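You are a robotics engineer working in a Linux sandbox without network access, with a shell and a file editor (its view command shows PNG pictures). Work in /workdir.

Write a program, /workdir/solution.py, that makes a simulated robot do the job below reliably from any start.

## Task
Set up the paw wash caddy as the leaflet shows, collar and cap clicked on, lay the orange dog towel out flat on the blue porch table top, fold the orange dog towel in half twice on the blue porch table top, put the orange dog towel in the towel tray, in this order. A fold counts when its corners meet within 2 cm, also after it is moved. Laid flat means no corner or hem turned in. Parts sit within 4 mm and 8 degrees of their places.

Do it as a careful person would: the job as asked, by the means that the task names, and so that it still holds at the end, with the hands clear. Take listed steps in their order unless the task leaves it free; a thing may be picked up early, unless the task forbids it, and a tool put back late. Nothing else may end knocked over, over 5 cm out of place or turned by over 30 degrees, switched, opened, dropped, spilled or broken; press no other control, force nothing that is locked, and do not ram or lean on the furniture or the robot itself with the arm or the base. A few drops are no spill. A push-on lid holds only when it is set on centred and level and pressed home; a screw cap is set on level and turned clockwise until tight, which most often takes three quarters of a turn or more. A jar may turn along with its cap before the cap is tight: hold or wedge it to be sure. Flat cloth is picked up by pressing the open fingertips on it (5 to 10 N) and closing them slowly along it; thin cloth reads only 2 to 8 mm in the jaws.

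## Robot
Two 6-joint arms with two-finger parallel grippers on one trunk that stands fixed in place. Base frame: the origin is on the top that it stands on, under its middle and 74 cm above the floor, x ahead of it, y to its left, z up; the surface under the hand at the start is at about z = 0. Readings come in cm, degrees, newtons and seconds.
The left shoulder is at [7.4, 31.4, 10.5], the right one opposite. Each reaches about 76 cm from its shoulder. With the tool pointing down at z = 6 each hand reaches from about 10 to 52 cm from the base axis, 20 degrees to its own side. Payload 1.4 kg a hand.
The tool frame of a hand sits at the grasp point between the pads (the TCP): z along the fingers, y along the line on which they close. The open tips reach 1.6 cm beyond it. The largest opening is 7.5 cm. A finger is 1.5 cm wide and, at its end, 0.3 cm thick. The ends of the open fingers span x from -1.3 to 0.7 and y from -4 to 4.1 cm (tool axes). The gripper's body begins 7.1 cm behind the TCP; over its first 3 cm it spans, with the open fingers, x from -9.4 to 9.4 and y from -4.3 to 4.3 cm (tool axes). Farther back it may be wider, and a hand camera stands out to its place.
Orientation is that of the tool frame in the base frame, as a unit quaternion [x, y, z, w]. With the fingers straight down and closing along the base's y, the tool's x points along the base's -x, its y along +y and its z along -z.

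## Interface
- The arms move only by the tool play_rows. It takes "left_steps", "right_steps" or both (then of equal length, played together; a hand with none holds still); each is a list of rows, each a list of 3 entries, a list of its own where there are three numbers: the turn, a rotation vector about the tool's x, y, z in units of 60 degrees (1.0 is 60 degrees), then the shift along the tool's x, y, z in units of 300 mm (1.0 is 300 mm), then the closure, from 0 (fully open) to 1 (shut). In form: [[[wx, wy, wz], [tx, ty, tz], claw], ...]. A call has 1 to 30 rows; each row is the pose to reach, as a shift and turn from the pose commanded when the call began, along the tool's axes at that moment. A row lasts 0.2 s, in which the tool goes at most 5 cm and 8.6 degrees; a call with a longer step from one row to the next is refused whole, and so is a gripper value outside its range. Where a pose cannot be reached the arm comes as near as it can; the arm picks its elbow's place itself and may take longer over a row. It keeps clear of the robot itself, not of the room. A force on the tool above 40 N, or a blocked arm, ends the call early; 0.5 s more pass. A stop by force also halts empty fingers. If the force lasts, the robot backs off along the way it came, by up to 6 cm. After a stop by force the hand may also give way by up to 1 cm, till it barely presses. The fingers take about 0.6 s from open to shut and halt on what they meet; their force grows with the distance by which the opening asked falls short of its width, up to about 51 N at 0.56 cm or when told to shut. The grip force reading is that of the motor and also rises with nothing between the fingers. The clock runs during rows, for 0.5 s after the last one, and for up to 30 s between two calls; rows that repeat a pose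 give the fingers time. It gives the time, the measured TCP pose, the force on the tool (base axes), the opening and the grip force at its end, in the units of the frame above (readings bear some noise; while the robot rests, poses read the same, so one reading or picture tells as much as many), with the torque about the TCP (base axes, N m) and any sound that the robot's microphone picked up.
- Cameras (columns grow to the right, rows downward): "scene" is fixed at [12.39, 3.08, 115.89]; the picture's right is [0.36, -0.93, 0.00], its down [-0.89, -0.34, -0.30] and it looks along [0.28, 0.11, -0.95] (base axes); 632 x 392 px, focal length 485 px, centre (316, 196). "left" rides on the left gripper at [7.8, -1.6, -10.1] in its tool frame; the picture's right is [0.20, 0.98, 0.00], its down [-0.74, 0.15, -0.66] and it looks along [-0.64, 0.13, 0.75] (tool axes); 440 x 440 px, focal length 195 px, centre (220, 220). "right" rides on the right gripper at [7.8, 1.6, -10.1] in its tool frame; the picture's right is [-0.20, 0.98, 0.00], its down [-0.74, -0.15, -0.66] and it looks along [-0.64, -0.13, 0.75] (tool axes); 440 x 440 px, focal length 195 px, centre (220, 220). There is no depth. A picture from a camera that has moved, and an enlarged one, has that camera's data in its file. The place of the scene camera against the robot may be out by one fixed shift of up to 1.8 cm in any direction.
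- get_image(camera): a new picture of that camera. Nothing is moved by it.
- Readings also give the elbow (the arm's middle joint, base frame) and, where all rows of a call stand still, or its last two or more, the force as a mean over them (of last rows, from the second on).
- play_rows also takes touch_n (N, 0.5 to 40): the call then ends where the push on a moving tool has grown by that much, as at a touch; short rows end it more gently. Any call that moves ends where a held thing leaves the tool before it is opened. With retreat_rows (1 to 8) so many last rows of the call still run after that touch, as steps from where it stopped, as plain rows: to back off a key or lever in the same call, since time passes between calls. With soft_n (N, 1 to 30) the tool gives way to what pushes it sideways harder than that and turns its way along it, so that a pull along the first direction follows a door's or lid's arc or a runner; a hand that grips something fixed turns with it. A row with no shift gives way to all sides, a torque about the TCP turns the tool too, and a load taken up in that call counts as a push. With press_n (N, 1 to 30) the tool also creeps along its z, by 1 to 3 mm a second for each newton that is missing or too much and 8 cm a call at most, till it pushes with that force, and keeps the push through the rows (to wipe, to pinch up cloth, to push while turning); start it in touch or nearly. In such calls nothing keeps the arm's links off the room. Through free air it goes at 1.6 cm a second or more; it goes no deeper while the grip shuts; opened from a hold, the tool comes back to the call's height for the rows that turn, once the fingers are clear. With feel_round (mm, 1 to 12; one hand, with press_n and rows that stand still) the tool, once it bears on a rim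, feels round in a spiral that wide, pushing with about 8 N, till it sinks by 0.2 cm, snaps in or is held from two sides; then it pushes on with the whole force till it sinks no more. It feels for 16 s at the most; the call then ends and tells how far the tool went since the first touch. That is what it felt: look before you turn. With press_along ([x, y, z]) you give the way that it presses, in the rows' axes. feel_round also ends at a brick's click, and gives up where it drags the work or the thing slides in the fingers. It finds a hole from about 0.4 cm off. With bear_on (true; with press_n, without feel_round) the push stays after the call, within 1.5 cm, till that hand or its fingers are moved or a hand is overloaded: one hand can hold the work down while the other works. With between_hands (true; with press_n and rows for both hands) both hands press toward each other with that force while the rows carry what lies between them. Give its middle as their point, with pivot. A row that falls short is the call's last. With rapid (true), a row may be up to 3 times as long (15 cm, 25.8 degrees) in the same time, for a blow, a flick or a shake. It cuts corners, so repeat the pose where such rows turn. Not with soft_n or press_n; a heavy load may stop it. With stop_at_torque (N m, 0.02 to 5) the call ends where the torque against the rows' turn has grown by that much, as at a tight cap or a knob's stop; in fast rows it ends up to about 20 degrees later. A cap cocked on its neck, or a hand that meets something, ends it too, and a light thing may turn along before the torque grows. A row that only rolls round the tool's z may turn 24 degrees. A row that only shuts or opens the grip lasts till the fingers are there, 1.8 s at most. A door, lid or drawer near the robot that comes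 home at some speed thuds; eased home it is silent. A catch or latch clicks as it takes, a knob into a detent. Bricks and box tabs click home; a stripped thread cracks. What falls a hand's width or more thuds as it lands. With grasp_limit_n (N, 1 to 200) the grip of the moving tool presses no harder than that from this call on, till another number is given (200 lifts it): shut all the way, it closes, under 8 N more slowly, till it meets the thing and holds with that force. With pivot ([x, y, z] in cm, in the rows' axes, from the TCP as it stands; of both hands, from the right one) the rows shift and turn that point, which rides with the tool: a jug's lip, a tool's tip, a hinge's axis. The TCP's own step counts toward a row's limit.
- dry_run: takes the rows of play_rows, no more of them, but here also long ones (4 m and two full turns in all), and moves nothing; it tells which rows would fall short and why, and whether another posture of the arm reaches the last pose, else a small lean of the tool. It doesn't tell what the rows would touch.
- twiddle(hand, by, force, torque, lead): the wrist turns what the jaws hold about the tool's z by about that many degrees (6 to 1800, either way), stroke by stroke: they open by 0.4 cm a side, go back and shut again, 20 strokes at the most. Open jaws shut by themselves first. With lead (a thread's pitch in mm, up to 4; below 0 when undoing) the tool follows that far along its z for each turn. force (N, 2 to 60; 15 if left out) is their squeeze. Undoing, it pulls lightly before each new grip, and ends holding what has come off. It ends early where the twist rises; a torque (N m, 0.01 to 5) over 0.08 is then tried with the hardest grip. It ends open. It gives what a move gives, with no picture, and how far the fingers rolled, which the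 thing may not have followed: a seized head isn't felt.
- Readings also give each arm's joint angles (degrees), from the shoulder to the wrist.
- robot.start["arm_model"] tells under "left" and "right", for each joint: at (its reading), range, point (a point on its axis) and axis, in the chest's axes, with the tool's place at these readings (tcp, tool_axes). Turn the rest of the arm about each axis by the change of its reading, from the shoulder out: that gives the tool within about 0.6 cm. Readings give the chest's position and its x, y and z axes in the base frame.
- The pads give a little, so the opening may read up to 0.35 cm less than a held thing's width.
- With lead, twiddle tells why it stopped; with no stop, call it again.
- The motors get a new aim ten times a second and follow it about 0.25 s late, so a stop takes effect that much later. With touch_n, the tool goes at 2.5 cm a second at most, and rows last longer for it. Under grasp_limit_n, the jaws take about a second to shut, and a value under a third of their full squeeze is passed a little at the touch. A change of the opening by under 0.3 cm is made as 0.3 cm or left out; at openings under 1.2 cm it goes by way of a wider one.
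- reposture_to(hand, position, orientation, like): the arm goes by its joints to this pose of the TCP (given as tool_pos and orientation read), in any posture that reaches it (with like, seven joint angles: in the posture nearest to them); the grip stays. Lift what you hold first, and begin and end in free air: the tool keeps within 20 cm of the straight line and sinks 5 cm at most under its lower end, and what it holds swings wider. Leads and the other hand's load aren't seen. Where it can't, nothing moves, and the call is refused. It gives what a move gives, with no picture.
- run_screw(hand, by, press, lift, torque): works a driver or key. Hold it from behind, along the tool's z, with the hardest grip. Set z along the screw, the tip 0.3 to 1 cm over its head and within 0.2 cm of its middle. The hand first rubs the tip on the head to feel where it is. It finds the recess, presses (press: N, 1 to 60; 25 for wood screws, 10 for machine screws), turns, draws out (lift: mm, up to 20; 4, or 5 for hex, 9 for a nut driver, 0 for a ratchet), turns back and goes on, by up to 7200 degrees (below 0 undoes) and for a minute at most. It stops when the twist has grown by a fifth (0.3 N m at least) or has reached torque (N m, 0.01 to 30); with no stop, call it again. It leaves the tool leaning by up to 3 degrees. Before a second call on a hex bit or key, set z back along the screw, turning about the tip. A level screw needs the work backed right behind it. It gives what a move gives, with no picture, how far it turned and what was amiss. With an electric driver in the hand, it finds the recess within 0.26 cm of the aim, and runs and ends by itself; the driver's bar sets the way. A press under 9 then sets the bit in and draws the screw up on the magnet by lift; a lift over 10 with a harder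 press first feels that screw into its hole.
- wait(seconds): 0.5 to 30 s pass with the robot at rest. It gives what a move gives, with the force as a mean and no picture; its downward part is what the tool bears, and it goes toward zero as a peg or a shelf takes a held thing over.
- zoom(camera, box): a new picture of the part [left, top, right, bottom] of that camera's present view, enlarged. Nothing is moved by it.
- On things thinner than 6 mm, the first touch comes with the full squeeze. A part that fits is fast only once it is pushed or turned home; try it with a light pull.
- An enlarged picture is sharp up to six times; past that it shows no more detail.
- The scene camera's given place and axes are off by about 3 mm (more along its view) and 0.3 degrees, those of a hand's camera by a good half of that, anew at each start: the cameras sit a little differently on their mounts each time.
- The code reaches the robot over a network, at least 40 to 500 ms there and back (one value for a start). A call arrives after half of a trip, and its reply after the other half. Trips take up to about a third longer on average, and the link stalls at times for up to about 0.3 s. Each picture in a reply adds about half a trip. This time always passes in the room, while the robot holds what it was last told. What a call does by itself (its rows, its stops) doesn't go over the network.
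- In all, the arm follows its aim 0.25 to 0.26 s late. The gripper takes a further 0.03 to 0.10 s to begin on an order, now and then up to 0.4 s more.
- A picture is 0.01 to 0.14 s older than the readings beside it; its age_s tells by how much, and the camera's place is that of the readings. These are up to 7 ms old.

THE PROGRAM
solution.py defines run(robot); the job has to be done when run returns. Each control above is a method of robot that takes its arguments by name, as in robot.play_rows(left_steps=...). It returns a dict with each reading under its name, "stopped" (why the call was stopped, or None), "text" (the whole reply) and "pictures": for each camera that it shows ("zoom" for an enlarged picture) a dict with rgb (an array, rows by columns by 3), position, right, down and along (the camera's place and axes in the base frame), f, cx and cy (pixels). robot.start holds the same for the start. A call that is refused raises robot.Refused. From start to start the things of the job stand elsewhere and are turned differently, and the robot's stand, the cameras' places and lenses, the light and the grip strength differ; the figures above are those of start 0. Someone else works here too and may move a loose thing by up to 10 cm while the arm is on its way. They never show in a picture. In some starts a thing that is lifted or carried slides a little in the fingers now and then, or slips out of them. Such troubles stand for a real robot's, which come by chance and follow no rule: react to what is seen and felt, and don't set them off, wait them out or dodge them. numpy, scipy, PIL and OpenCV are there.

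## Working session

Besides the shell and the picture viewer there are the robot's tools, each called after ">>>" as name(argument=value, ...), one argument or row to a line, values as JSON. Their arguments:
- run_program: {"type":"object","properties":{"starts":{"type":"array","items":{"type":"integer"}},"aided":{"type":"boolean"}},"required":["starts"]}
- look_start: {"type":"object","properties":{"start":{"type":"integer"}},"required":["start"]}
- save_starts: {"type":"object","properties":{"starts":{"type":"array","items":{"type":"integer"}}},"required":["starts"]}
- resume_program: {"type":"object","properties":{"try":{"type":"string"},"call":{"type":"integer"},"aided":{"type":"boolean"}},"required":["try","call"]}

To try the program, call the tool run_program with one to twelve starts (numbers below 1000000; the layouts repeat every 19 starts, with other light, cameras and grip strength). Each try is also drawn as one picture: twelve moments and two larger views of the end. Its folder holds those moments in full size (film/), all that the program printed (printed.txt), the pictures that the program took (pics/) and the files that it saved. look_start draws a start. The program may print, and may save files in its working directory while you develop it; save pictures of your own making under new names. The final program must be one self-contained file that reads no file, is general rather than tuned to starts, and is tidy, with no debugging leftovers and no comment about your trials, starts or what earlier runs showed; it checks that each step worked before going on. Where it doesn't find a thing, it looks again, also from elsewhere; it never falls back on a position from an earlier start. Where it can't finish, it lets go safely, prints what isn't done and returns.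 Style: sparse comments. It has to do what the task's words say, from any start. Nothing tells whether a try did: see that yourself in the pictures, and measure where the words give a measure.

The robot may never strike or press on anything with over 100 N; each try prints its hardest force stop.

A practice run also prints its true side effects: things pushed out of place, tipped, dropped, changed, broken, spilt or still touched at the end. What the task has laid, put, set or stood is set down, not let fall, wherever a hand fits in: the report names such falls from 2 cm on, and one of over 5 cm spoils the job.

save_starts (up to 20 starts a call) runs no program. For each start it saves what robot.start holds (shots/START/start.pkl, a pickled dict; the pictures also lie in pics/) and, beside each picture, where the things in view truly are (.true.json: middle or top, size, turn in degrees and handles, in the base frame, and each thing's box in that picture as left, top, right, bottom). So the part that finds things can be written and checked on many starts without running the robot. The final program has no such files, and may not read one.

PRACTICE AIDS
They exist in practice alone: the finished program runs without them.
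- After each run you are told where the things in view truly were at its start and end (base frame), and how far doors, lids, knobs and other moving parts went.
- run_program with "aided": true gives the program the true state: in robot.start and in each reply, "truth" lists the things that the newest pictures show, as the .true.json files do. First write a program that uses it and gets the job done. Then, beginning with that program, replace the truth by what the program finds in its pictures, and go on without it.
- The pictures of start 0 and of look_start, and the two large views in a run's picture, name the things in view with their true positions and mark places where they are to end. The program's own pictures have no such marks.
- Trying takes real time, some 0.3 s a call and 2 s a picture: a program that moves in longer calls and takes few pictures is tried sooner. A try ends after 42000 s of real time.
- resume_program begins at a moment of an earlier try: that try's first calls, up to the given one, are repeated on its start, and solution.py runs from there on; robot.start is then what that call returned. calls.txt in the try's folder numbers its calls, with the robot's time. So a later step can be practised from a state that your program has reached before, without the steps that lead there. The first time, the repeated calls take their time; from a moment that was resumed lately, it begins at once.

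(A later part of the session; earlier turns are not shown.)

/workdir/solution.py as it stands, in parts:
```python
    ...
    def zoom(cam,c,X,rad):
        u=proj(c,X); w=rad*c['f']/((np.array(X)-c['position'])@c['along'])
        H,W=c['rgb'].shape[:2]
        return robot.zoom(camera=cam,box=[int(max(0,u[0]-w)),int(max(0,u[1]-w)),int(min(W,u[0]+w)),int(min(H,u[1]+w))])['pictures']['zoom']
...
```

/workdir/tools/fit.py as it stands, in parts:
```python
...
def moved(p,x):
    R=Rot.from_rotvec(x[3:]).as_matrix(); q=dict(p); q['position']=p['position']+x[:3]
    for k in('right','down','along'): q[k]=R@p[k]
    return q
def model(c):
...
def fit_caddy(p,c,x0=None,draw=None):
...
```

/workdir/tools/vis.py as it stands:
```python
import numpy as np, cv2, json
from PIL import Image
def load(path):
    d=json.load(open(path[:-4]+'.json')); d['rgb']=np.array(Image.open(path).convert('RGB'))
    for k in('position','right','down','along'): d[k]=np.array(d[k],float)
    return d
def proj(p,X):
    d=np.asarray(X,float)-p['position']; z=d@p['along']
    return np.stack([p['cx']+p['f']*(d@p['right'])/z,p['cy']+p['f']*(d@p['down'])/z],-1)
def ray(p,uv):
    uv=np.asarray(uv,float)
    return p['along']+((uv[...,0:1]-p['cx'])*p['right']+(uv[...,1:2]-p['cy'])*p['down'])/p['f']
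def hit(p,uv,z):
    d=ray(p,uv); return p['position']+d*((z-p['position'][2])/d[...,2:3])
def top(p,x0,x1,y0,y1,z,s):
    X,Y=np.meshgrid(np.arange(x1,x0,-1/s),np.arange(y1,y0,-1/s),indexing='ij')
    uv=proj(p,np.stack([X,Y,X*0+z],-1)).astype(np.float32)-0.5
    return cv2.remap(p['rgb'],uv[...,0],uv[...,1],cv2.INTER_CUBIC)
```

View /workdir/v/a.png

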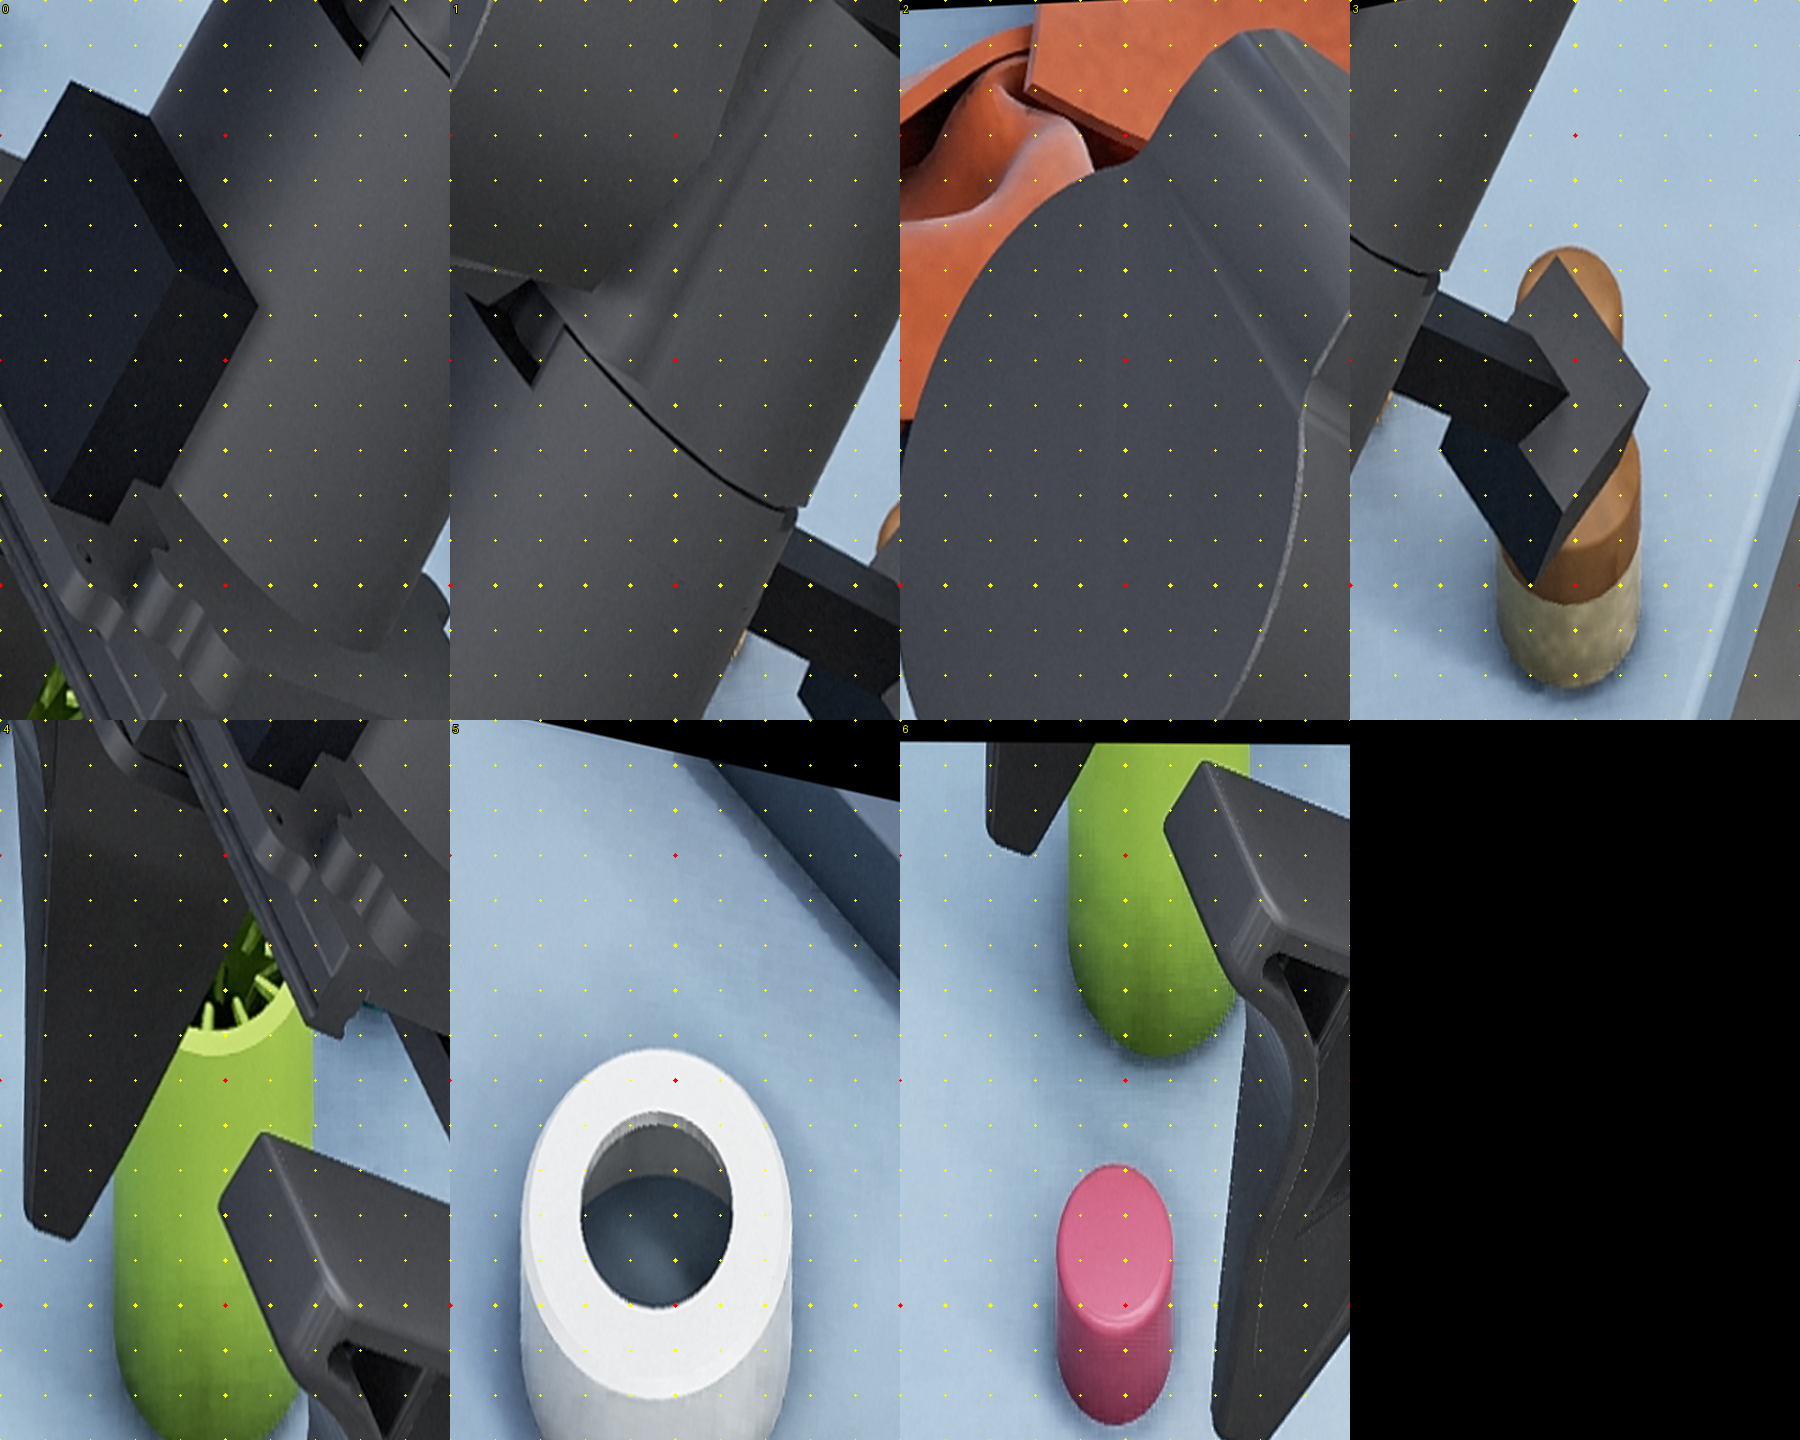

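View /workdir/v/b.png

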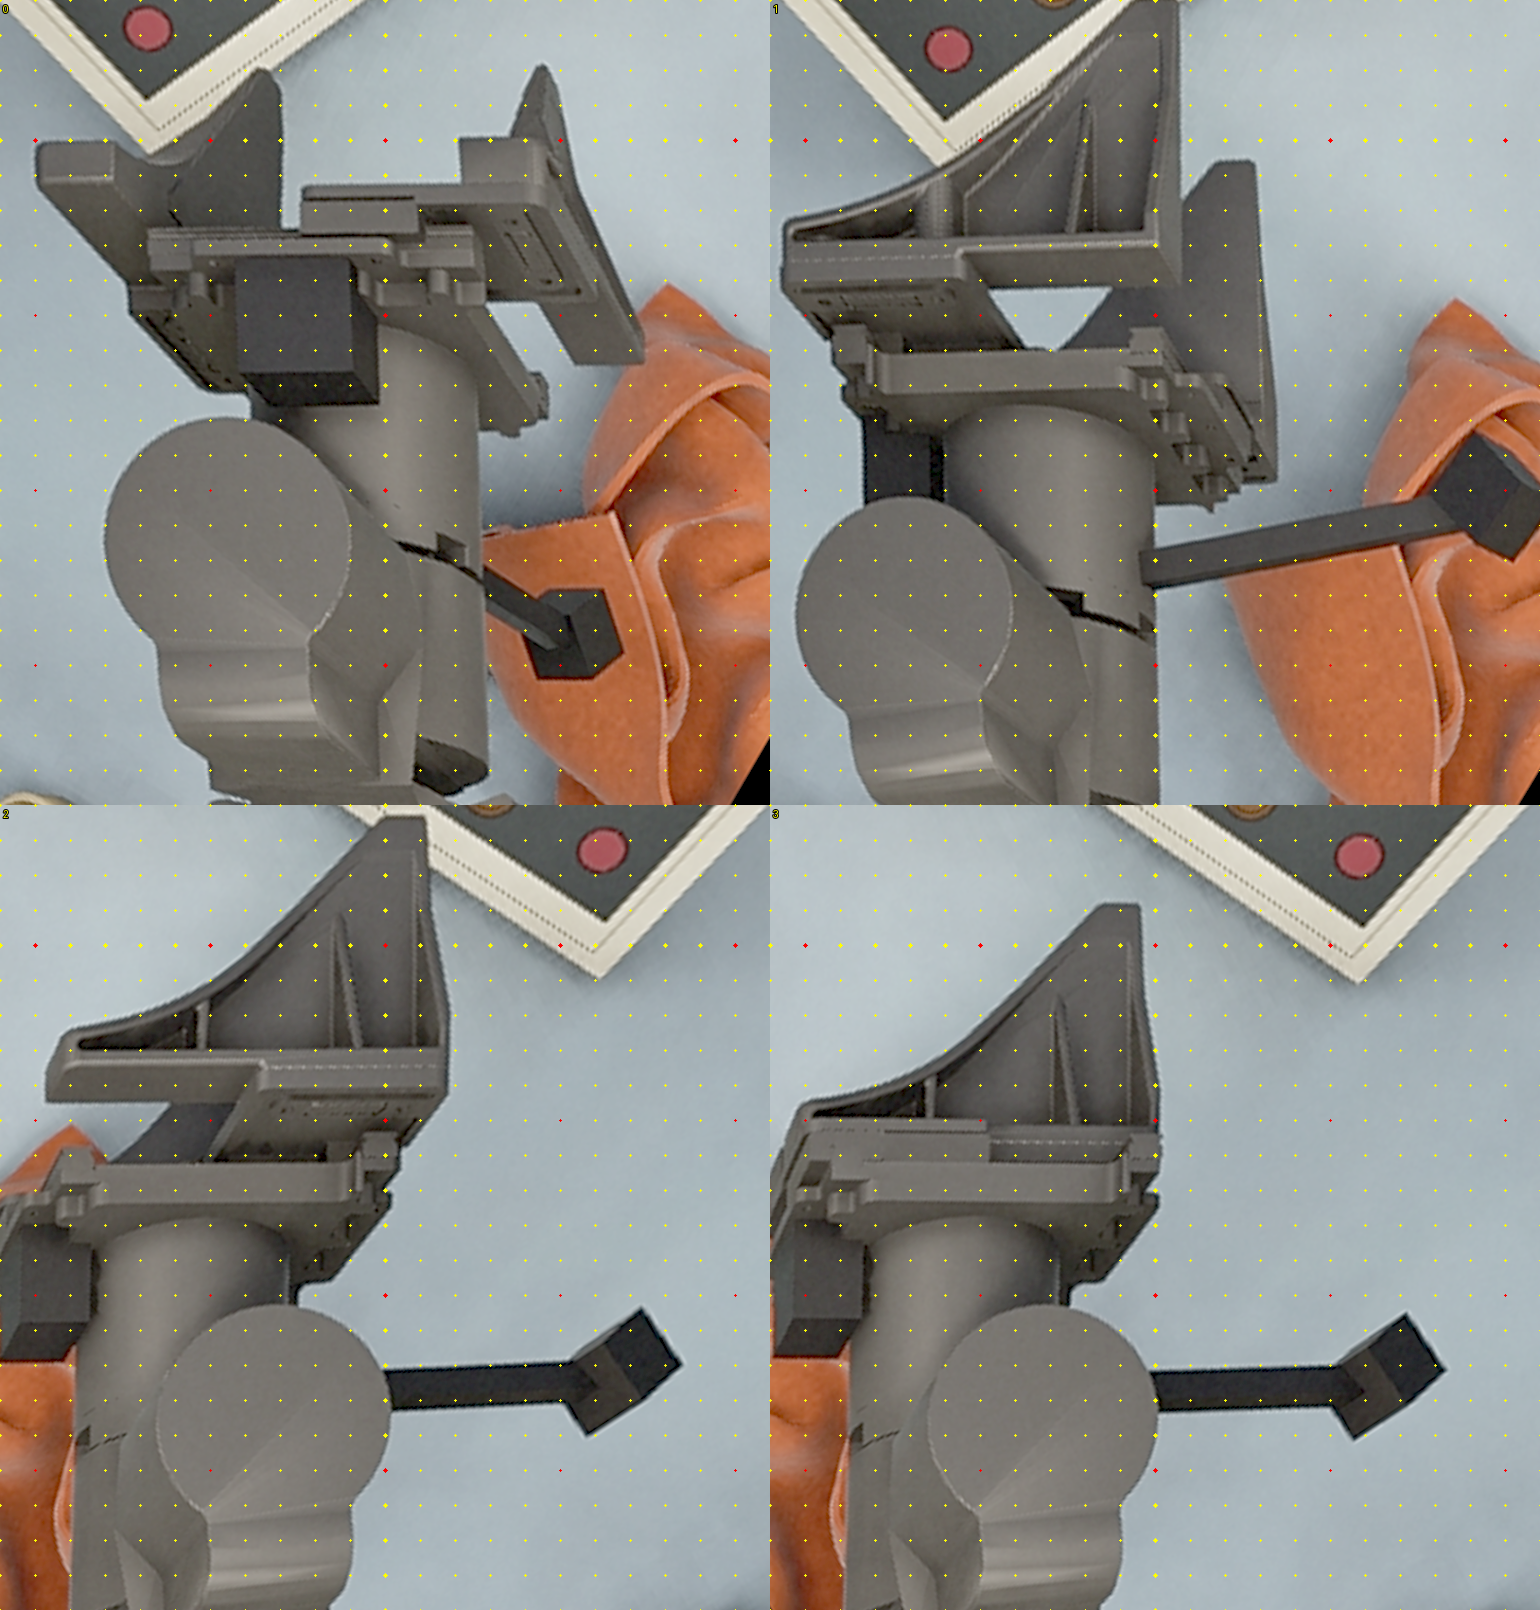

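```bash
cd /workdir
mkdir -p src && cat > src/a_geom.py <<'E'
"""Sets up the paw wash caddy, then spreads and folds the dog towel and puts it in its tray."""
import cv2
import numpy as np
from scipy import ndimage
from scipy.optimize import least_squares
from scipy.spatial.transform import Rotation

UP = np.array([0.0, 0.0, 1.0])


class Failed(Exception):
    pass


def vec(*v):
    return np.array(v, float)


def unit(v):
    return v / (np.linalg.norm(v, axis=-1, keepdims=True) + 1e-12)


def turn(w):
    """Rotation matrix of a rotation vector (radians)."""
    return cv2.Rodrigues(np.asarray(w, float))[0]


def turn_of(R):
    return Rotation.from_matrix(R).as_rotvec()


def frame(p, R):
    T = np.eye(4)
    T[:3, :3], T[:3, 3] = R, p
    return T


def twist(x):
    return frame(x[:3], turn(x[3:6]))


def inv(T):
    return frame(-T[:3, :3].T @ T[:3, 3], T[:3, :3].T)


def apply(T, X):
    return np.asarray(X, float) @ T[:3, :3].T + T[:3, 3]


def shifted(T, d):
    return frame(T[:3, 3] + d, T[:3, :3])


def blend(A, B, t):
    R = turn(t * turn_of(B[:3, :3] @ A[:3, :3].T)) @ A[:3, :3]
    return frame(A[:3, 3] + t * (B[:3, 3] - A[:3, 3]), R)


def gap(A, B):
    """Distance (cm) and angle (degrees) between two poses."""
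    return np.linalg.norm(A[:3, 3] - B[:3, 3]), np.degrees(np.linalg.norm(turn_of(A[:3, :3].T @ B[:3, :3])))


def heading(v):
    return np.degrees(np.arctan2(v[1], v[0]))


def toward(deg):
    return vec(np.cos(np.radians(deg)), np.sin(np.radians(deg)), 0)


def wrap(deg, period=360):
    return (deg + period / 2) % period - period / 2


def hand_pose(p, yaw, pitch, roll=0.0):
    """Fingers down, leaning by pitch toward the heading yaw, then rolled about themselves."""
    y, t, r = np.radians([yaw, pitch, roll])
    return frame(p, turn([0, 0, y]) @ turn([0, -t, 0]) @ np.diag([-1.0, 1, -1]) @ turn([0, 0, r]))


class View:
    """A picture with its camera; T maps camera axes (right, down, along) to the room."""

    def __init__(self, rgb, T, f, c):
        self.rgb, self.T, self.f, self.c = rgb, T, f, np.asarray(c, float)

    @classmethod
    def of(cls, pic):
        R = Rotation.from_matrix(np.array([pic['right'], pic['down'], pic['along']], float).T).as_matrix()
        return cls(np.asarray(pic['rgb']), frame(pic['position'], R), pic['f'], (pic['cx'] - 0.5, pic['cy'] - 0.5))

    def at(self, T):
        return View(self.rgb, T, self.f, self.c)

    @property
    def eye(self):
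        return self.T[:3, 3]

    def project(self, X):
        d = (np.asarray(X, float) - self.eye) @ self.T[:3, :3]
        return self.c + self.f * d[..., :2] / np.maximum(d[..., 2:], 0.1)

    def ray(self, uv):
        d = (np.asarray(uv, float) - self.c) / self.f
        return np.concatenate([d, np.ones_like(d[..., :1])], -1) @ self.T[:3, :3].T

    def on_plane(self, uv, z):
        d = self.ray(uv)
        return self.eye + d * ((z - self.eye[2]) / np.minimum(d[..., 2:], -1e-3))

    def inside(self, uv, margin=1.0):
        h, w = self.rgb.shape[:2]
        return ((uv[..., 0] > margin) & (uv[..., 0] < w - 1 - margin)
                & (uv[..., 1] > margin) & (uv[..., 1] < h - 1 - margin))


def sample(img, uv):
    """Bilinear look-up of img at an array of (column, row) points."""
    flat = np.asarray(uv, np.float32).reshape(-1, 2)
    n = len(flat)
    grid = np.zeros((n // 1000 + 1, 1000, 2), np.float32)
    grid.reshape(-1, 2)[:n] = np.clip(flat, -1e4, 1e4)
    out = cv2.remap(img, grid, None, cv2.INTER_LINEAR, borderMode=cv2.BORDER_REPLICATE)
    return out.reshape((-1,) + img.shape[2:])[:n].reshape(np.shape(uv)[:-1] + img.shape[2:])
E
cat > src/b_arm.py <<'E'
JOINTS = [0, 1, 3, 4, 5, 6]
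WRIST_AXIS = 3


class Arm:
    """Kinematics and state of one arm. Poses 'as read' are the motors'; 'true' ones are corrected."""

    def __init__(self, side, start):
        self.side = side
        m = start['arm_model'][side]
        chest = np.array(start['chest position'], float)
        self.zero = np.array(m['at'], float)[JOINTS]
        self.range = np.array(m['range'], float)[JOINTS]
        self.points = np.array(m['point'], float)[JOINTS] + chest
        self.axes = unit(np.array(m['axis'], float)[JOINTS])
        self.tool = frame(m['tcp'] + chest, Rotation.from_matrix(np.array(m['tool_axes']).T).as_matrix())
        self.base = self.points[0] * [1, 1, 0]
        self.claw = 0.0
        self.update(start)
        self.aim = self.read.copy()
        self.mount = inv(self.read) @ View.of(start['pictures'][side]).T

    def update(self, reply):
        s = self.side
        self.q = np.array(reply[s + '_joint angles'], float)[JOINTS]
        self.read = frame(reply[s + '_tool_pos'], Rotation.from_quat(reply[s + '_orientation']).as_matrix())
        self.force = np.array(reply[s + '_contact_force'], float)
        self.opening = reply[s + '_opening']

    def chain(self, q):
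        R, t, points, axes = np.eye(3), np.zeros(3), [], []
        for point, axis, a in zip(self.points, self.axes, np.radians(q - self.zero)):
            points.append(R @ point + t)
            axes.append(R @ axis)
            Q = turn(axis * a)
            R, t = R @ Q, R @ (point - Q @ point) + t
        return frame(t, R) @ self.tool, np.array(points), np.array(axes)

    def fk(self, q):
        return self.chain(q)[0]

    def ik(self, T, q=None, margin=3.0):
        """Joint angles for a pose as read, or None."""
        if q is None:
            q = vec(self.axes[0, 2] * heading(T[:3, 3] - self.base), 30, 85, 45, 90, 0)
        q = np.array(q, float)
        for _ in range(25):
            now, points, axes = self.chain(q)
            e = np.r_[T[:3, 3] - now[:3, 3], 20 * turn_of(T[:3, :3] @ now[:3, :3].T)]
            if np.abs(e).max() < 2e-3:
                ok = (q > self.range[:, 0] + margin).all() and (q < self.range[:, 1] - margin).all()
                return q if ok else None
            J = np.vstack([np.cross(axes, now[:3, 3] - points).T, 20 * axes.T])
            step = np.linalg.solve(J.T @ J + 0.05 * np.eye(6), J.T @ e)
            q += np.degrees(step * min(1, 0.5 / np.abs(step).max()))
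        return None
E
cat > /tmp/exp.py <<'E'
import pickle
def run(robot):
    log=[]
    A=Arm('left',robot.start)
    def go(q):
        q0=A.ik(A.aim,A.q,-5)
        n=int(max(np.abs(q-q0).max()/4,gap(A.aim,A.fk(q))[0]/3,gap(A.aim,A.fk(q))[1]/6))+1
        Ts=[A.fk(q0+(q-q0)*k/n) for k in range(1,n+1)]
        while Ts:
            rows=[]
            for T in Ts[:30]:
                D=inv(A.aim)@T; rows.append([list(np.degrees(turn_of(D[:3,:3]))/60),list(D[:3,3]/30),0])
            r=robot.play_rows(left_steps=rows); A.aim=Ts[:30][-1]; Ts=Ts[30:]; A.update(r)
            if r['stopped'] or 'reach' in r['text']: print(r['text'][:100])
        return r
    T=hand_pose([32,40,24],10,30)
    r=robot.reposture_to(hand='left',position=list(T[:3,3]),orientation=list(Rotation.from_matrix(T[:3,:3]).as_quat())); A.update(r); A.aim=T
    rng=np.random.default_rng(1)
    C=np.array([[50+a,29.5+b,3] for a in(-7,7) for b in(-7,7)])
    n=0
    while n<40:
        p=rng.uniform([20,0,14],[54,60,26])
        T=hand_pose(p,heading(p-A.base)+rng.uniform(-70,70),rng.uniform(0,45),rng.uniform(-40,40))
        q=A.ik(T,margin=5)
        if q is None or (T@A.mount)[2,3]<17: continue
        v=View(np.zeros((440,440,3)),T@A.mount,195.4,(220,220)); u=v.project(C)
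        if not v.inside(u).all() or u[:,1].max()>215: continue
        q0=A.ik(A.aim,A.q,-5)
        if min(A.fk(q0+(q-q0)*t)[2,3] for t in np.linspace(0,1,9))<14: continue
        r=go(q); n+=1
        box=[int(max(0,u[:,0].min()-20)),int(max(0,u[:,1].min()-20)),int(min(440,u[:,0].max()+20)),int(min(440,u[:,1].max()+20))]
        log.append((r,robot.get_image(camera='left')['pictures']['left'],robot.zoom(camera='left',box=box)['pictures']['zoom']))
    pickle.dump((robot.start,log),open('log.pkl','wb'))
E
cat src/a_geom.py src/b_arm.py /tmp/exp.py > solution.py
```

```text
(no output)
```

>>> run_program(
  starts=[1,14,16],
  aided=true,
)

```text
start 1: the program ran to its end; ended at 168 s after 125 calls; force stops 0; side effects: none; picture: runs/006_start1/film.png
truly, at the start (base frame, cm): paw washer middle [35.4, 25.7, 4.1], turned -41.0 degrees; paw soap middle [37.3, 17.8, 5.0], turned -82.0 degrees; paw balm stick middle [24.9, 28.3, 3.8], turned 156.0 degrees; mud brush middle [42.4, 42.4, 3.5], turned 105.0 degrees; bristle liner middle [32.1, 35.5, 4.5], turned -106.0 degrees; splash collar middle [28.6, 49.1, 1.4], turned -148.0 degrees; balm cap middle [42.7, 52.8, 1.1], turned -133.0 degrees; orange dog towel middle [42.1, -5.3, 2.3], its own corners [[46.0, -7.9, 0.3], [51.5, 2.0, 0.3], [47.5, -4.9, 6.5], [37.0, -19.8, 0.5]], 25% lying open; blue porch table top top [57.5, 0.0, 0.0], turned -180.0 degrees; tray top [40.0, -35.0, 0.4], turned -90.0 degrees; towel tray middle [40.0, -35.0, 1.5], turned -90.0 degrees; paw wash caddy middle [50.0, 29.5, 1.5], turned -90.0 degrees
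truly, at the end (base frame, cm): paw washer middle [35.4, 25.7, 4.1], turned -41.0 degrees; paw soap middle [37.3, 17.8, 5.0], turned -82.0 degrees; paw balm stick middle [24.9, 28.3, 3.8], turned 156.0 degrees; mud brush middle [42.4, 42.4, 3.5], turned 105.0 degrees; bristle liner middle [32.1, 35.5, 4.5], turned -106.0 degrees; splash collar middle [28.6, 49.1, 1.4], turned -148.0 degrees; balm cap middle [42.7, 52.8, 1.1], turned -133.0 degrees; orange dog towel middle [42.1, -5.3, 2.3], its own corners [[46.0, -7.9, 0.3], [51.5, 2.0, 0.3], [47.5, -4.9, 6.5], [37.0, -19.8, 0.5]], 25% lying open; blue porch table top top [57.5, 0.0, 0.0], turned -180.0 degrees; tray top [40.0, -35.0, 0.4], turned -90.0 degrees; towel tray middle [40.0, -35.0, 1.5], turned -90.0 degrees; paw wash caddy middle [50.0, 29.5, 1.5], turned -90.0 degrees; leaflet middle [72.4, 24.0, 13.3], turned -96.0 degrees

start 14: the program ran to its end; ended at 207 s after 125 calls; force stops 0; side effects: none; picture: runs/006_start14/film.png
truly, at the start (base frame, cm): paw washer middle [35.6, 12.6, 4.1], turned 131.0 degrees; paw soap middle [24.9, 20.2, 5.0], turned 24.0 degrees; paw balm stick middle [31.7, 34.7, 3.8], turned 56.0 degrees; mud brush middle [27.9, 42.5, 3.5], turned 9.0 degrees; bristle liner middle [31.2, 25.2, 4.5], turned -180.0 degrees; splash collar middle [38.6, 48.0, 1.4], turned 14.0 degrees; balm cap middle [36.8, 21.0, 1.1], turned -3.0 degrees; orange dog towel middle [40.8, -1.5, 2.4], its own corners [[45.6, -3.1, 0.3], [50.4, 7.3, 0.3], [44.4, 0.3, 6.7], [34.9, -17.8, 2.0]], 24% lying open; blue porch table top top [57.5, 0.0, 0.0], turned -180.0 degrees; tray top [40.0, -35.0, 0.4], turned -90.0 degrees; towel tray middle [40.0, -35.0, 1.5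], turned -90.0 degrees; paw wash caddy middle [50.0, 29.5, 1.5], turned -90.0 degrees
truly, at the end (base frame, cm): paw washer middle [35.6, 12.6, 4.1], turned 131.0 degrees; paw soap middle [24.9, 20.2, 5.0], turned 24.0 degrees; paw balm stick middle [31.7, 34.7, 3.8], turned 56.0 degrees; mud brush middle [27.9, 42.5, 3.5], turned 9.0 degrees; bristle liner middle [31.2, 25.2, 4.5], turned -180.0 degrees; splash collar middle [38.6, 48.0, 1.4], turned 14.0 degrees; balm cap middle [36.8, 21.0, 1.1], turned -3.0 degrees; orange dog towel middle [40.8, -1.5, 2.4], its own corners [[45.6, -3.1, 0.3], [50.4, 7.3, 0.3], [44.4, 0.3, 6.7], [34.9, -17.8, 2.0]], 24% lying open; blue porch table top top [57.5, 0.0, 0.0], turned -180.0 degrees; tray top [40.0, -35.0, 0.4], turned -90.0 degrees; towel tray middle [40.0, -35.0, 1.5], turned -90.0 degrees; paw wash caddy middle [50.0, 29.5, 1.5], turned -90.0 degrees; leaflet middle [72.4, 17.7, 13.3], turned -80.0 degrees

start 16: the program ran to its end; ended at 177 s after 125 calls; force stops 0; side effects: none; picture: runs/006_start16/film.png
truly, at the start (base frame, cm): paw washer middle [30.3, 20.0, 4.1], turned 67.0 degrees; paw soap middle [27.6, 36.8, 5.0], turned -40.0 degrees; paw balm stick middle [37.8, 28.5, 3.8], turned -23.0 degrees; mud brush middle [31.1, 53.1, 3.5], turned -59.0 degrees; bristle liner middle [37.7, 34.7, 4.5], turned -111.0 degrees; splash collar middle [45.2, 48.1, 1.4], turned -128.0 degrees; balm cap middle [27.7, 43.5, 1.1], turned -32.0 degrees; orange dog towel middle [36.2, -3.3, 2.3], its own corners [[39.1, -7.5, 0.3], [49.7, -2.4, 0.3], [40.7, -5.4, 5.9], [19.2, -12.7, 0.3]], 27% lying open; blue porch table top top [57.5, 0.0, 0.0], turned -180.0 degrees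; tray top [40.0, -35.0, 0.4], turned -90.0 degrees; towel tray middle [40.0, -35.0, 1.5], turned -90.0 degrees; paw wash caddy middle [50.0, 29.5, 1.5], turned -90.0 degrees
truly, at the end (base frame, cm): paw washer middle [30.3, 20.0, 4.1], turned 67.0 degrees; paw soap middle [27.6, 36.8, 5.0], turned -40.0 degrees; paw balm stick middle [37.8, 28.5, 3.8], turned -23.0 degrees; mud brush middle [31.1, 53.1, 3.5], turned -59.0 degrees; bristle liner middle [37.7, 34.7, 4.5], turned -111.0 degrees; splash collar middle [45.2, 48.1, 1.4], turned -128.0 degrees; balm cap middle [27.7, 43.5, 1.1], turned -32.0 degrees; orange dog towel middle [36.2, -3.3, 2.3], its own corners [[39.1, -7.5, 0.3], [49.7, -2.4, 0.3], [40.7, -5.4, 5.9], [19.2, -12.7, 0.3]], 27% lying open; blue porch table top top [57.5, 0.0, 0.0], turned -180.0 degrees; tray top [40.0, -35.0, 0.4], turned -90.0 degrees; towel tray middle [40.0, -35.0, 1.5], turned -90.0 degrees; paw wash caddy middle [50.0, 29.5, 1.5], turned -90.0 degrees
```

```bash
cd /workdir && cat > /tmp/d.py <<'E'
import sys,pickle; sys.path.insert(0,'/workdir/tools')
import fit
from fit import *
exec(open('/workdir/src/a_geom.py').read()); exec(open('/workdir/src/b_arm.py').read())
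np.set_printoptions(suppress=True,linewidth=200,precision=2)
P,N,I=model((50,29.5))
for s in [1,14,16]:
    start,log=pickle.load(open(f'/workdir/runs/006_start{s}/log.pkl','rb'))
    A=Arm('left',start); data=[]
    for r,p,z in log:
        x,res,_=fit_caddy(p,(50,29.5))
        # refine on zoom
        g=cv2.GaussianBlur(z['rgb'].astype(np.float32).mean(2),(0,0),1.0)
        for w in [10,5,3]:
            q=moved(z,x); u=proj(q,P); T=np.cross(N,[0,0,1]); t=proj(q,P+0.01*T)-u; n=unit(np.stack([-t[:,1],t[:,0]],1))
            n*=np.sign(((proj(q,P+0.01*N)-u)*n).sum(1))[:,None]
            ss=np.arange(-w-1,w+1.01,0.25); v=sample(g,u[:,None]+n[:,None]*ss[None,:,None]-.5)
            d=v[:,8:]-v[:,:-8]; ss=ss[4:-4]; k=d.argmax(1)
            ok=(d.max(1)>6)&(u>3).all(1)&(u<437).all(1)&(I<4); tgt=u+n*ss[k][:,None]
            f=lambda x: ((proj(moved(z,x),P[ok])-tgt[ok])*n[ok]).sum(1)
            if ok.sum()<20: break
            x=least_squares(f,x,loss='cauchy',f_scale=w/6,x_scale=[1,1,1,.05,.05,.05]).x
        if ok.sum()<100: continue
        e=f(x)
        if np.mean(abs(e)<1)<0.8: continue
        ii=np.where(ok)[0][abs(e)<1]
        A.update(r)
        data.append(dict(q=A.q,read=A.read,cam=View.of(z).at(View.of(z).T),P=P[ii],tgt=tgt[ii]-.5,n=n[ii],x=x,e=np.sqrt(np.mean(e[abs(e)<1]**2))))
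        data[-1]['cam'].rgb=None
    print(s,len(data),np.mean([d['e']/d['cam'].f*195 for d in data]))
    pickle.dump((start,[{**d,'cam':(d['cam'].T,d['cam'].f,d['cam'].c)} for d in data]),open(f'/workdir/v/wide{s}.pkl','wb'))
E
python3 /tmp/d.py
cat > /tmp/e.py <<'E'
import sys,pickle
exec(open('/workdir/src/a_geom.py').read()); exec(open('/workdir/src/b_arm.py').read())
np.set_printoptions(suppress=True,linewidth=200,precision=2)
for s in [1,14,16]:
    start,data=pickle.load(open(f'/workdir/v/wide{s}.pkl','rb')); A=Arm('left',start)
    def grav(q):
        T,P,Ax=A.chain(q); m=[(P[1]+P[2])/2,(P[2]+P[3])/2,(P[3]+P[5])/2,(P[5]+T[:3,3])/2]; w=[1.2,1.0,.7,.8]; own=[1,2,3,5]
        return np.array([sum(np.cross(c-P[j],[0,0,-9.8*ww])@Ax[j]/100 for c,ww,o in zip(m,w,own) if o>=j) for j in range(6)])
    qp=None
    for d in data: d['g']=grav(d['q']); d['sg']=np.sign(d['q']-qp) if qp is not None else d['q']*0; qp=d['q']
    def res(x):
        out=[]
        for d in data:
            dq=x[6:12]+np.r_[0,x[12:15],0,0]*d['g']+x[15:21]*d['sg']
            Tt=A.fk(d['q']+dq)@inv(A.fk(d['q']))@d['read']@twist(x[:6]*[1,1,1,.01745,.01745,.01745])
            v=View(None,Tt@inv(d['read'])@d['cam'][0],d['cam'][1],d['cam'][2])
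            dist=np.linalg.norm(d['P'][::3]-v.eye,axis=1)
            out.append(((v.project(d['P'][::3])-d['tgt'][::3])*d['n'][::3]).sum(1)/v.f*dist)
        return np.concatenate(out)
    for name,idx in [('tool',range(6)),('joints',range(6,12)),('tool+j',range(11)),('tool+j+g',[*range(11),12,13,14]),('tool+g',[*range(6),12,13,14]),('all',[*range(11),*range(12,21)])]:
        idx=list(idx)
        def f(y):
            x=np.zeros(21);x[idx]=y;return np.r_[res(x),y*0.02]
        o=least_squares(f,np.zeros(len(idx)),loss='soft_l1',f_scale=0.1)
        print(s,name,'rms cm',np.sqrt(np.mean(o.fun**2)).round(3),o.x)
E
python3 /tmp/e.py
```

```text
1 40 0.17204978299578297
14 40 0.14696346222300047
16 40 0.15647334362132004
1 tool rms cm 0.752 [-0.21 -0.32  0.17 -0.86  1.71  2.21]
1 joints rms cm 0.238 [-0.9  -0.35  0.39  0.6  -1.78 -3.63]
1 tool+j rms cm 0.193 [-0.24  0.46 -0.05 -0.13 -0.07  3.35 -0.42  0.21  0.31  0.54 -1.59]
1 tool+j+g rms cm 0.14 [ 0.06  0.39  0.02 -0.17 -0.39  3.3  -0.61  1.8  -2.66  1.61 -1.72 -0.13  0.25 -0.11]
1 tool+g rms cm 0.631 [-0.7   0.06 -0.74  0.51  1.28  2.25 -0.03  0.36 -1.63]
1 all rms cm 0.093 [ 0.11  0.36  0.24 -0.28 -0.35  3.22 -0.51  1.39 -3.8   2.18 -1.65 -0.1   0.41 -0.42 -0.21  0.21  0.14 -0.11 -0.22 -0.25]
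14 tool rms cm 1.153 [-0.36  0.95  0.78  3.34 -2.43  1.78]
14 joints rms cm 0.331 [-0.01 -0.7   0.07 -1.84 -1.07 -2.84]
14 tool+j rms cm 0.259 [ 0.49  0.15 -0.53  0.26 -1.19  3.42 -0.7  -0.79  0.98 -2.71 -1.52]
14 tool+j+g rms cm 0.144 [ 0.08  0.1  -0.55  0.05 -0.88  3.49 -0.49 -3.33  7.12 -4.61 -1.34  0.18 -0.65  0.33]
14 tool+g rms cm 0.54 [ 0.5   0.27 -0.29  1.56 -0.77  2.17  0.04 -0.14 -2.39]
14 all rms cm 0.139 [ 0.08  0.09 -0.48 -0.   -0.92  3.48 -0.47 -3.42  7.09 -4.54 -1.32  0.19 -0.66  0.32 -0.09 -0.07 -0.05 -0.05 -0.08 -0.06]
16 tool rms cm 1.294 [-0.27  1.29  0.46  3.65 -2.39 -0.45]
16 joints rms cm 0.421 [-1.   -0.22 -0.31 -1.96 -1.25 -1.16]
16 tool+j rms cm 0.31 [ 0.92  0.16 -0.55  0.03 -1.38  1.14 -1.06 -0.28 -0.04 -2.37 -1.34]
16 tool+j+g rms cm 0.171 [ 0.37  0.26 -0.72 -0.04 -1.03  1.29 -0.69 -3.31  8.26 -5.04 -1.07  0.21 -0.89  0.53]
16 tool+g rms cm 0.433 [ 1.02  0.66 -0.05  1.27 -1.05  0.22  0.07 -0.34 -1.4 ]
16 all rms cm 0.169 [ 0.4   0.27 -0.63 -0.04 -1.11  1.28 -0.67 -3.34  7.83 -4.84 -1.06  0.21 -0.84  0.52 -0.02 -0.07 -0.04 -0.03 -0.07  0.02]
```

```bash
cd /workdir && cat > /tmp/e.py <<'E'
import sys,pickle
exec(open('/workdir/src/a_geom.py').read()); exec(open('/workdir/src/b_arm.py').read())
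np.set_printoptions(suppress=True,linewidth=200,precision=2)
names=[f'tool{k}' for k in 'xyzabc']+[f'off{k}' for k in range(6)]+[f'grav{k}' for k in range(6)]+[f'back{k}' for k in range(6)]+[f'gain{k}' for k in range(6)]+[f'base{k}' for k in 'xyzabc']+[f'geo{j}{k}' for j in range(1,6) for k in 'xyzabc']+[f'quad{k}' for k in range(6)]+[f'sg{k}' for k in range(6)]
D={}
for s in [1,14,16]:
    start,data=pickle.load(open(f'/workdir/v/wide{s}.pkl','rb')); A=Arm('left',start)
    def grav(q):
        T,P,Ax=A.chain(q); m=[(P[1]+P[2])/2,(P[2]+P[3])/2,(P[3]+P[5])/2,(P[5]+T[:3,3])/2]; w=[1.2,1.0,.7,.8]; own=[1,2,3,5]
        return np.array([sum(np.cross(c-P[j],[0,0,-9.8*ww])@Ax[j]/100 for c,ww,o in zip(m,w,own) if o>=j) for j in range(6)])
    qp=None
    for d in data: d['g']=grav(d['q']); d['sg']=np.sign(d['q']-qp) if qp is not None else d['q']*0; qp=d['q']
    r1=np.radians(1)
    def true(d,x):
        u=(d['q']-[0,30,70,60,90,0])/57.3
        dq=x[6:12]+x[12:18]*d['g']+x[18:24]*d['sg']+x[24:30]*u+x[66:72]*u*u+x[72:78]*np.tanh(d['g']/0.1)
        q=d['q']+dq; T=twist(x[30:36]*[1,1,1,r1,r1,r1])
        for j in range(6):
            if j:
                g=x[36+6*(j-1):42+6*(j-1)]
                if g.any(): T=T@frame(A.points[j],np.eye(3))@twist(g*[1,1,1,r1,r1,r1])@frame(-A.points[j],np.eye(3))
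            Q=turn(A.axes[j]*np.radians(q[j]-A.zero[j])); T=T@frame(A.points[j]-Q@A.points[j],Q)
        return T@A.tool@inv(A.fk(d['q']))@d['read']@twist(x[:6]*[1,1,1,r1,r1,r1])
    def res(x):
        out=[]
        for d in data:
            v=View(None,true(d,x)@inv(d['read'])@d['cam'][0],d['cam'][1],d['cam'][2])
            dist=np.linalg.norm(d['P'][::3]-v.eye,axis=1)
            out.append(((v.project(d['P'][::3])-d['tgt'][::3])*d['n'][::3]).sum(1)/v.f*dist)
        return np.concatenate(out)
    n=len(names); x0=np.zeros(n)
    idx=list(range(6,12))
    def f(y):
        x=np.zeros(n);x[idx]=y;return res(x)
    x0[idx]=least_squares(f,np.zeros(6)).x
    r0=res(x0); J=np.stack([(res(x0+1e-3*e)-r0)/1e-3 for e in np.eye(n)],1); D[s]=(J,r0-J@x0)
def sol(idx):
    out=[];xs=[]
    for s,(J,r) in D.items():
        x=np.linalg.solve(J[:,idx].T@J[:,idx]+0.02*np.eye(len(idx)),-J[:,idx].T@r); out.append(np.sqrt(np.mean((r+J[:,idx]@x)**2))); xs.append(x)
    return np.array(out),np.array(xs)
idx=list(range(6,12))
for it in range(16):
    sc=sorted((np.log(sol(idx+[k])[0]).sum(),k) for k in range(len(names)) if k not in idx)
    idx.append(sc[0][1]); print(names[sc[0][1]],sol(idx)[0]*10,[names[k] for _,k in sc[1:4]])
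for k,x in zip(idx,sol(idx)[1].T): print(names[k],x)
print(np.array([d['g'] for d in data]).mean(0),np.array([d['g'] for d in data]).std(0))
for nm,idx in [('phys',[*range(0,12),13,14,15,18,19,20,21,22,23]),('gain',[*range(0,12),*range(18,30)]),('both',[*range(0,12),13,14,15,*range(18,30)])]:
    e,x=sol(idx); print(nm,e*10); print([names[k] for k in idx]); print(x)
E
python3 /tmp/e.py
```

```text
basex [1.58 1.44 1.75] ['basec', 'gain1', 'grav1']
tooly [1.39 1.32 1.48] ['toolc', 'toola', 'baseb']
baseb [1.31 1.06 1.3 ] ['toolz', 'geo5z', 'toolb']
toolz [1.3  1.04 0.97] ['geo5z', 'back0', 'grav4']
back0 [1.29 0.87 0.88] ['toolx', 'toolb', 'quad4']
back4 [1.14 0.78 0.76] ['toolx', 'toolb', 'gain2']
toolx [1.11 0.59 0.7 ] ['toolb', 'gain2', 'quad2']
quad0 [1.11 0.54 0.65] ['geo1x', 'geo3x', 'quad2']
quad2 [1.   0.53 0.63] ['gain2', 'geo5a', 'basez']
geo5a [0.96 0.51 0.61] ['geo5b', 'back3', 'geo2b']
back3 [0.87 0.51 0.61] ['basey', 'basec', 'basea']
back5 [0.82 0.5  0.6 ] ['basey', 'basec', 'geo2b']
basey [0.82 0.47 0.59] ['basec', 'geo2b', 'geo2a']
toola [0.8  0.47 0.56] ['basez', 'geo1z', 'geo1x']
basez [0.79 0.46 0.54] ['geo1z', 'geo2b', 'geo2a']
basea [0.79 0.45 0.51] ['geo1x', 'geo3a', 'geo3b']
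off0 [-0.38 -0.05 -0.25]
off1 [0.75 0.49 1.09]
off2 [-0.54  0.29 -0.78]
off3 [ 1.5  -3.4  -3.18]
off4 [-1.94 -1.39 -1.13]
off5 [-3.18 -3.29 -0.98]
basex [ 0.3  -1.38 -1.67]
tooly [ 0.18 -0.15  0.16]
baseb [-0.69 -1.04 -1.05]
toolz [ 0.08 -0.23 -0.35]
back0 [-0.19 -0.19 -0.16]
back4 [-0.21 -0.11 -0.12]
toolx [-0.07 -0.19  0.07]
quad0 [-0.05 -0.22 -0.17]
quad2 [0.32 0.07 0.1 ]
geo5a [0.46 0.3  0.43]
back3 [-0.09 -0.01 -0.01]
back5 [-0.19 -0.06 -0.04]
basey [0.09 0.2  0.13]
toola [-0.18  0.01 -0.17]
basez [-0.39 -0.33 -0.52]
basea [0.1  0.13 0.41]
[ 0.    4.35  5.29  0.58 -0.04  0.01] [0.   2.46 0.26 0.2  0.17 0.03]
phys [0.93 1.4  1.71]
['toolx', 'tooly', 'toolz', 'toola', 'toolb', 'toolc', 'off0', 'off1', 'off2', 'off3', 'off4', 'off5', 'grav1', 'grav2', 'grav3', 'back0', 'back1', 'back2', 'back3', 'back4', 'back5']
[[ 0.13  0.22  0.25 -0.31 -0.37  1.51 -0.49  1.41 -3.57  2.16 -1.64 -1.68 -0.1   0.37 -0.36 -0.21  0.21  0.15 -0.11 -0.23 -0.25]
 [ 0.05 -0.01 -0.49 -0.01 -0.85  2.18 -0.46 -3.48  6.89 -4.47 -1.32 -1.29  0.2  -0.62  0.24 -0.08 -0.08 -0.06 -0.05 -0.08 -0.05]
 [ 0.37  0.13 -0.65 -0.04 -1.02 -0.48 -0.66 -3.43  7.61 -4.78 -1.06 -1.75  0.23 -0.8   0.42 -0.01 -0.08 -0.06 -0.03 -0.06  0.03]]
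gain [0.82 0.91 1.08]
['toolx', 'tooly', 'toolz', 'toola', 'toolb', 'toolc', 'off0', 'off1', 'off2', 'off3', 'off4', 'off5', 'back0', 'back1', 'back2', 'back3', 'back4', 'back5', 'gain0', 'gain1', 'gain2', 'gain3', 'gain4', 'gain5']
[[ 0.11  0.25  0.31 -0.23 -0.22  1.51 -0.51  0.98 -2.1   2.24 -1.64 -1.71 -0.18  0.06  0.04 -0.11 -0.21 -0.21  0.01  0.32  0.72  0.   -0.12 -0.16]
 [ 0.05 -0.16 -0.58 -0.23 -0.52  1.69 -0.56 -1.69  2.98 -3.61 -1.41 -1.71 -0.17  0.01  0.01 -0.03 -0.12 -0.07  1.2   1.88  0.34  0.57  0.41  0.36]
 [ 0.37 -0.   -0.7  -0.4  -0.71 -0.01 -0.74 -1.73  2.81 -3.62 -1.13 -1.16 -0.13  0.18  0.13 -0.01 -0.1   0.01  1.43  1.85  0.13  0.54  0.28  0.34]]
both [0.82 0.89 1.07]
['toolx', 'tooly', 'toolz', 'toola', 'toolb', 'toolc', 'off0', 'off1', 'off2', 'off3', 'off4', 'off5', 'grav1', 'grav2', 'grav3', 'back0', 'back1', 'back2', 'back3', 'back4', 'back5', 'gain0', 'gain1', 'gain2', 'gain3', 'gain4', 'gain5']
[[ 0.09  0.25  0.29 -0.23 -0.16  1.55 -0.52  0.45 -2.27  2.12 -1.64 -1.68  0.05  0.06  0.01 -0.18  0.08  0.05 -0.11 -0.21 -0.21  0.02 -0.05  0.72  0.17 -0.07 -0.18]
 [ 0.07 -0.17 -0.57 -0.23 -0.63  1.49 -0.53 -0.18  3.61 -3.49 -1.39 -1.9  -0.15 -0.15  0.08 -0.17 -0.03 -0.01 -0.02 -0.12 -0.07  1.2   3.06  0.4   0.27  0.34  0.4 ]
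 [ 0.39  0.01 -0.69 -0.39 -0.8  -0.05 -0.73 -1.11  4.06 -3.55 -1.12 -1.18 -0.05 -0.26  0.12 -0.13  0.12  0.09 -0.01 -0.1  -0.01  1.44  2.32  0.22  0.19  0.24  0.38]]
```

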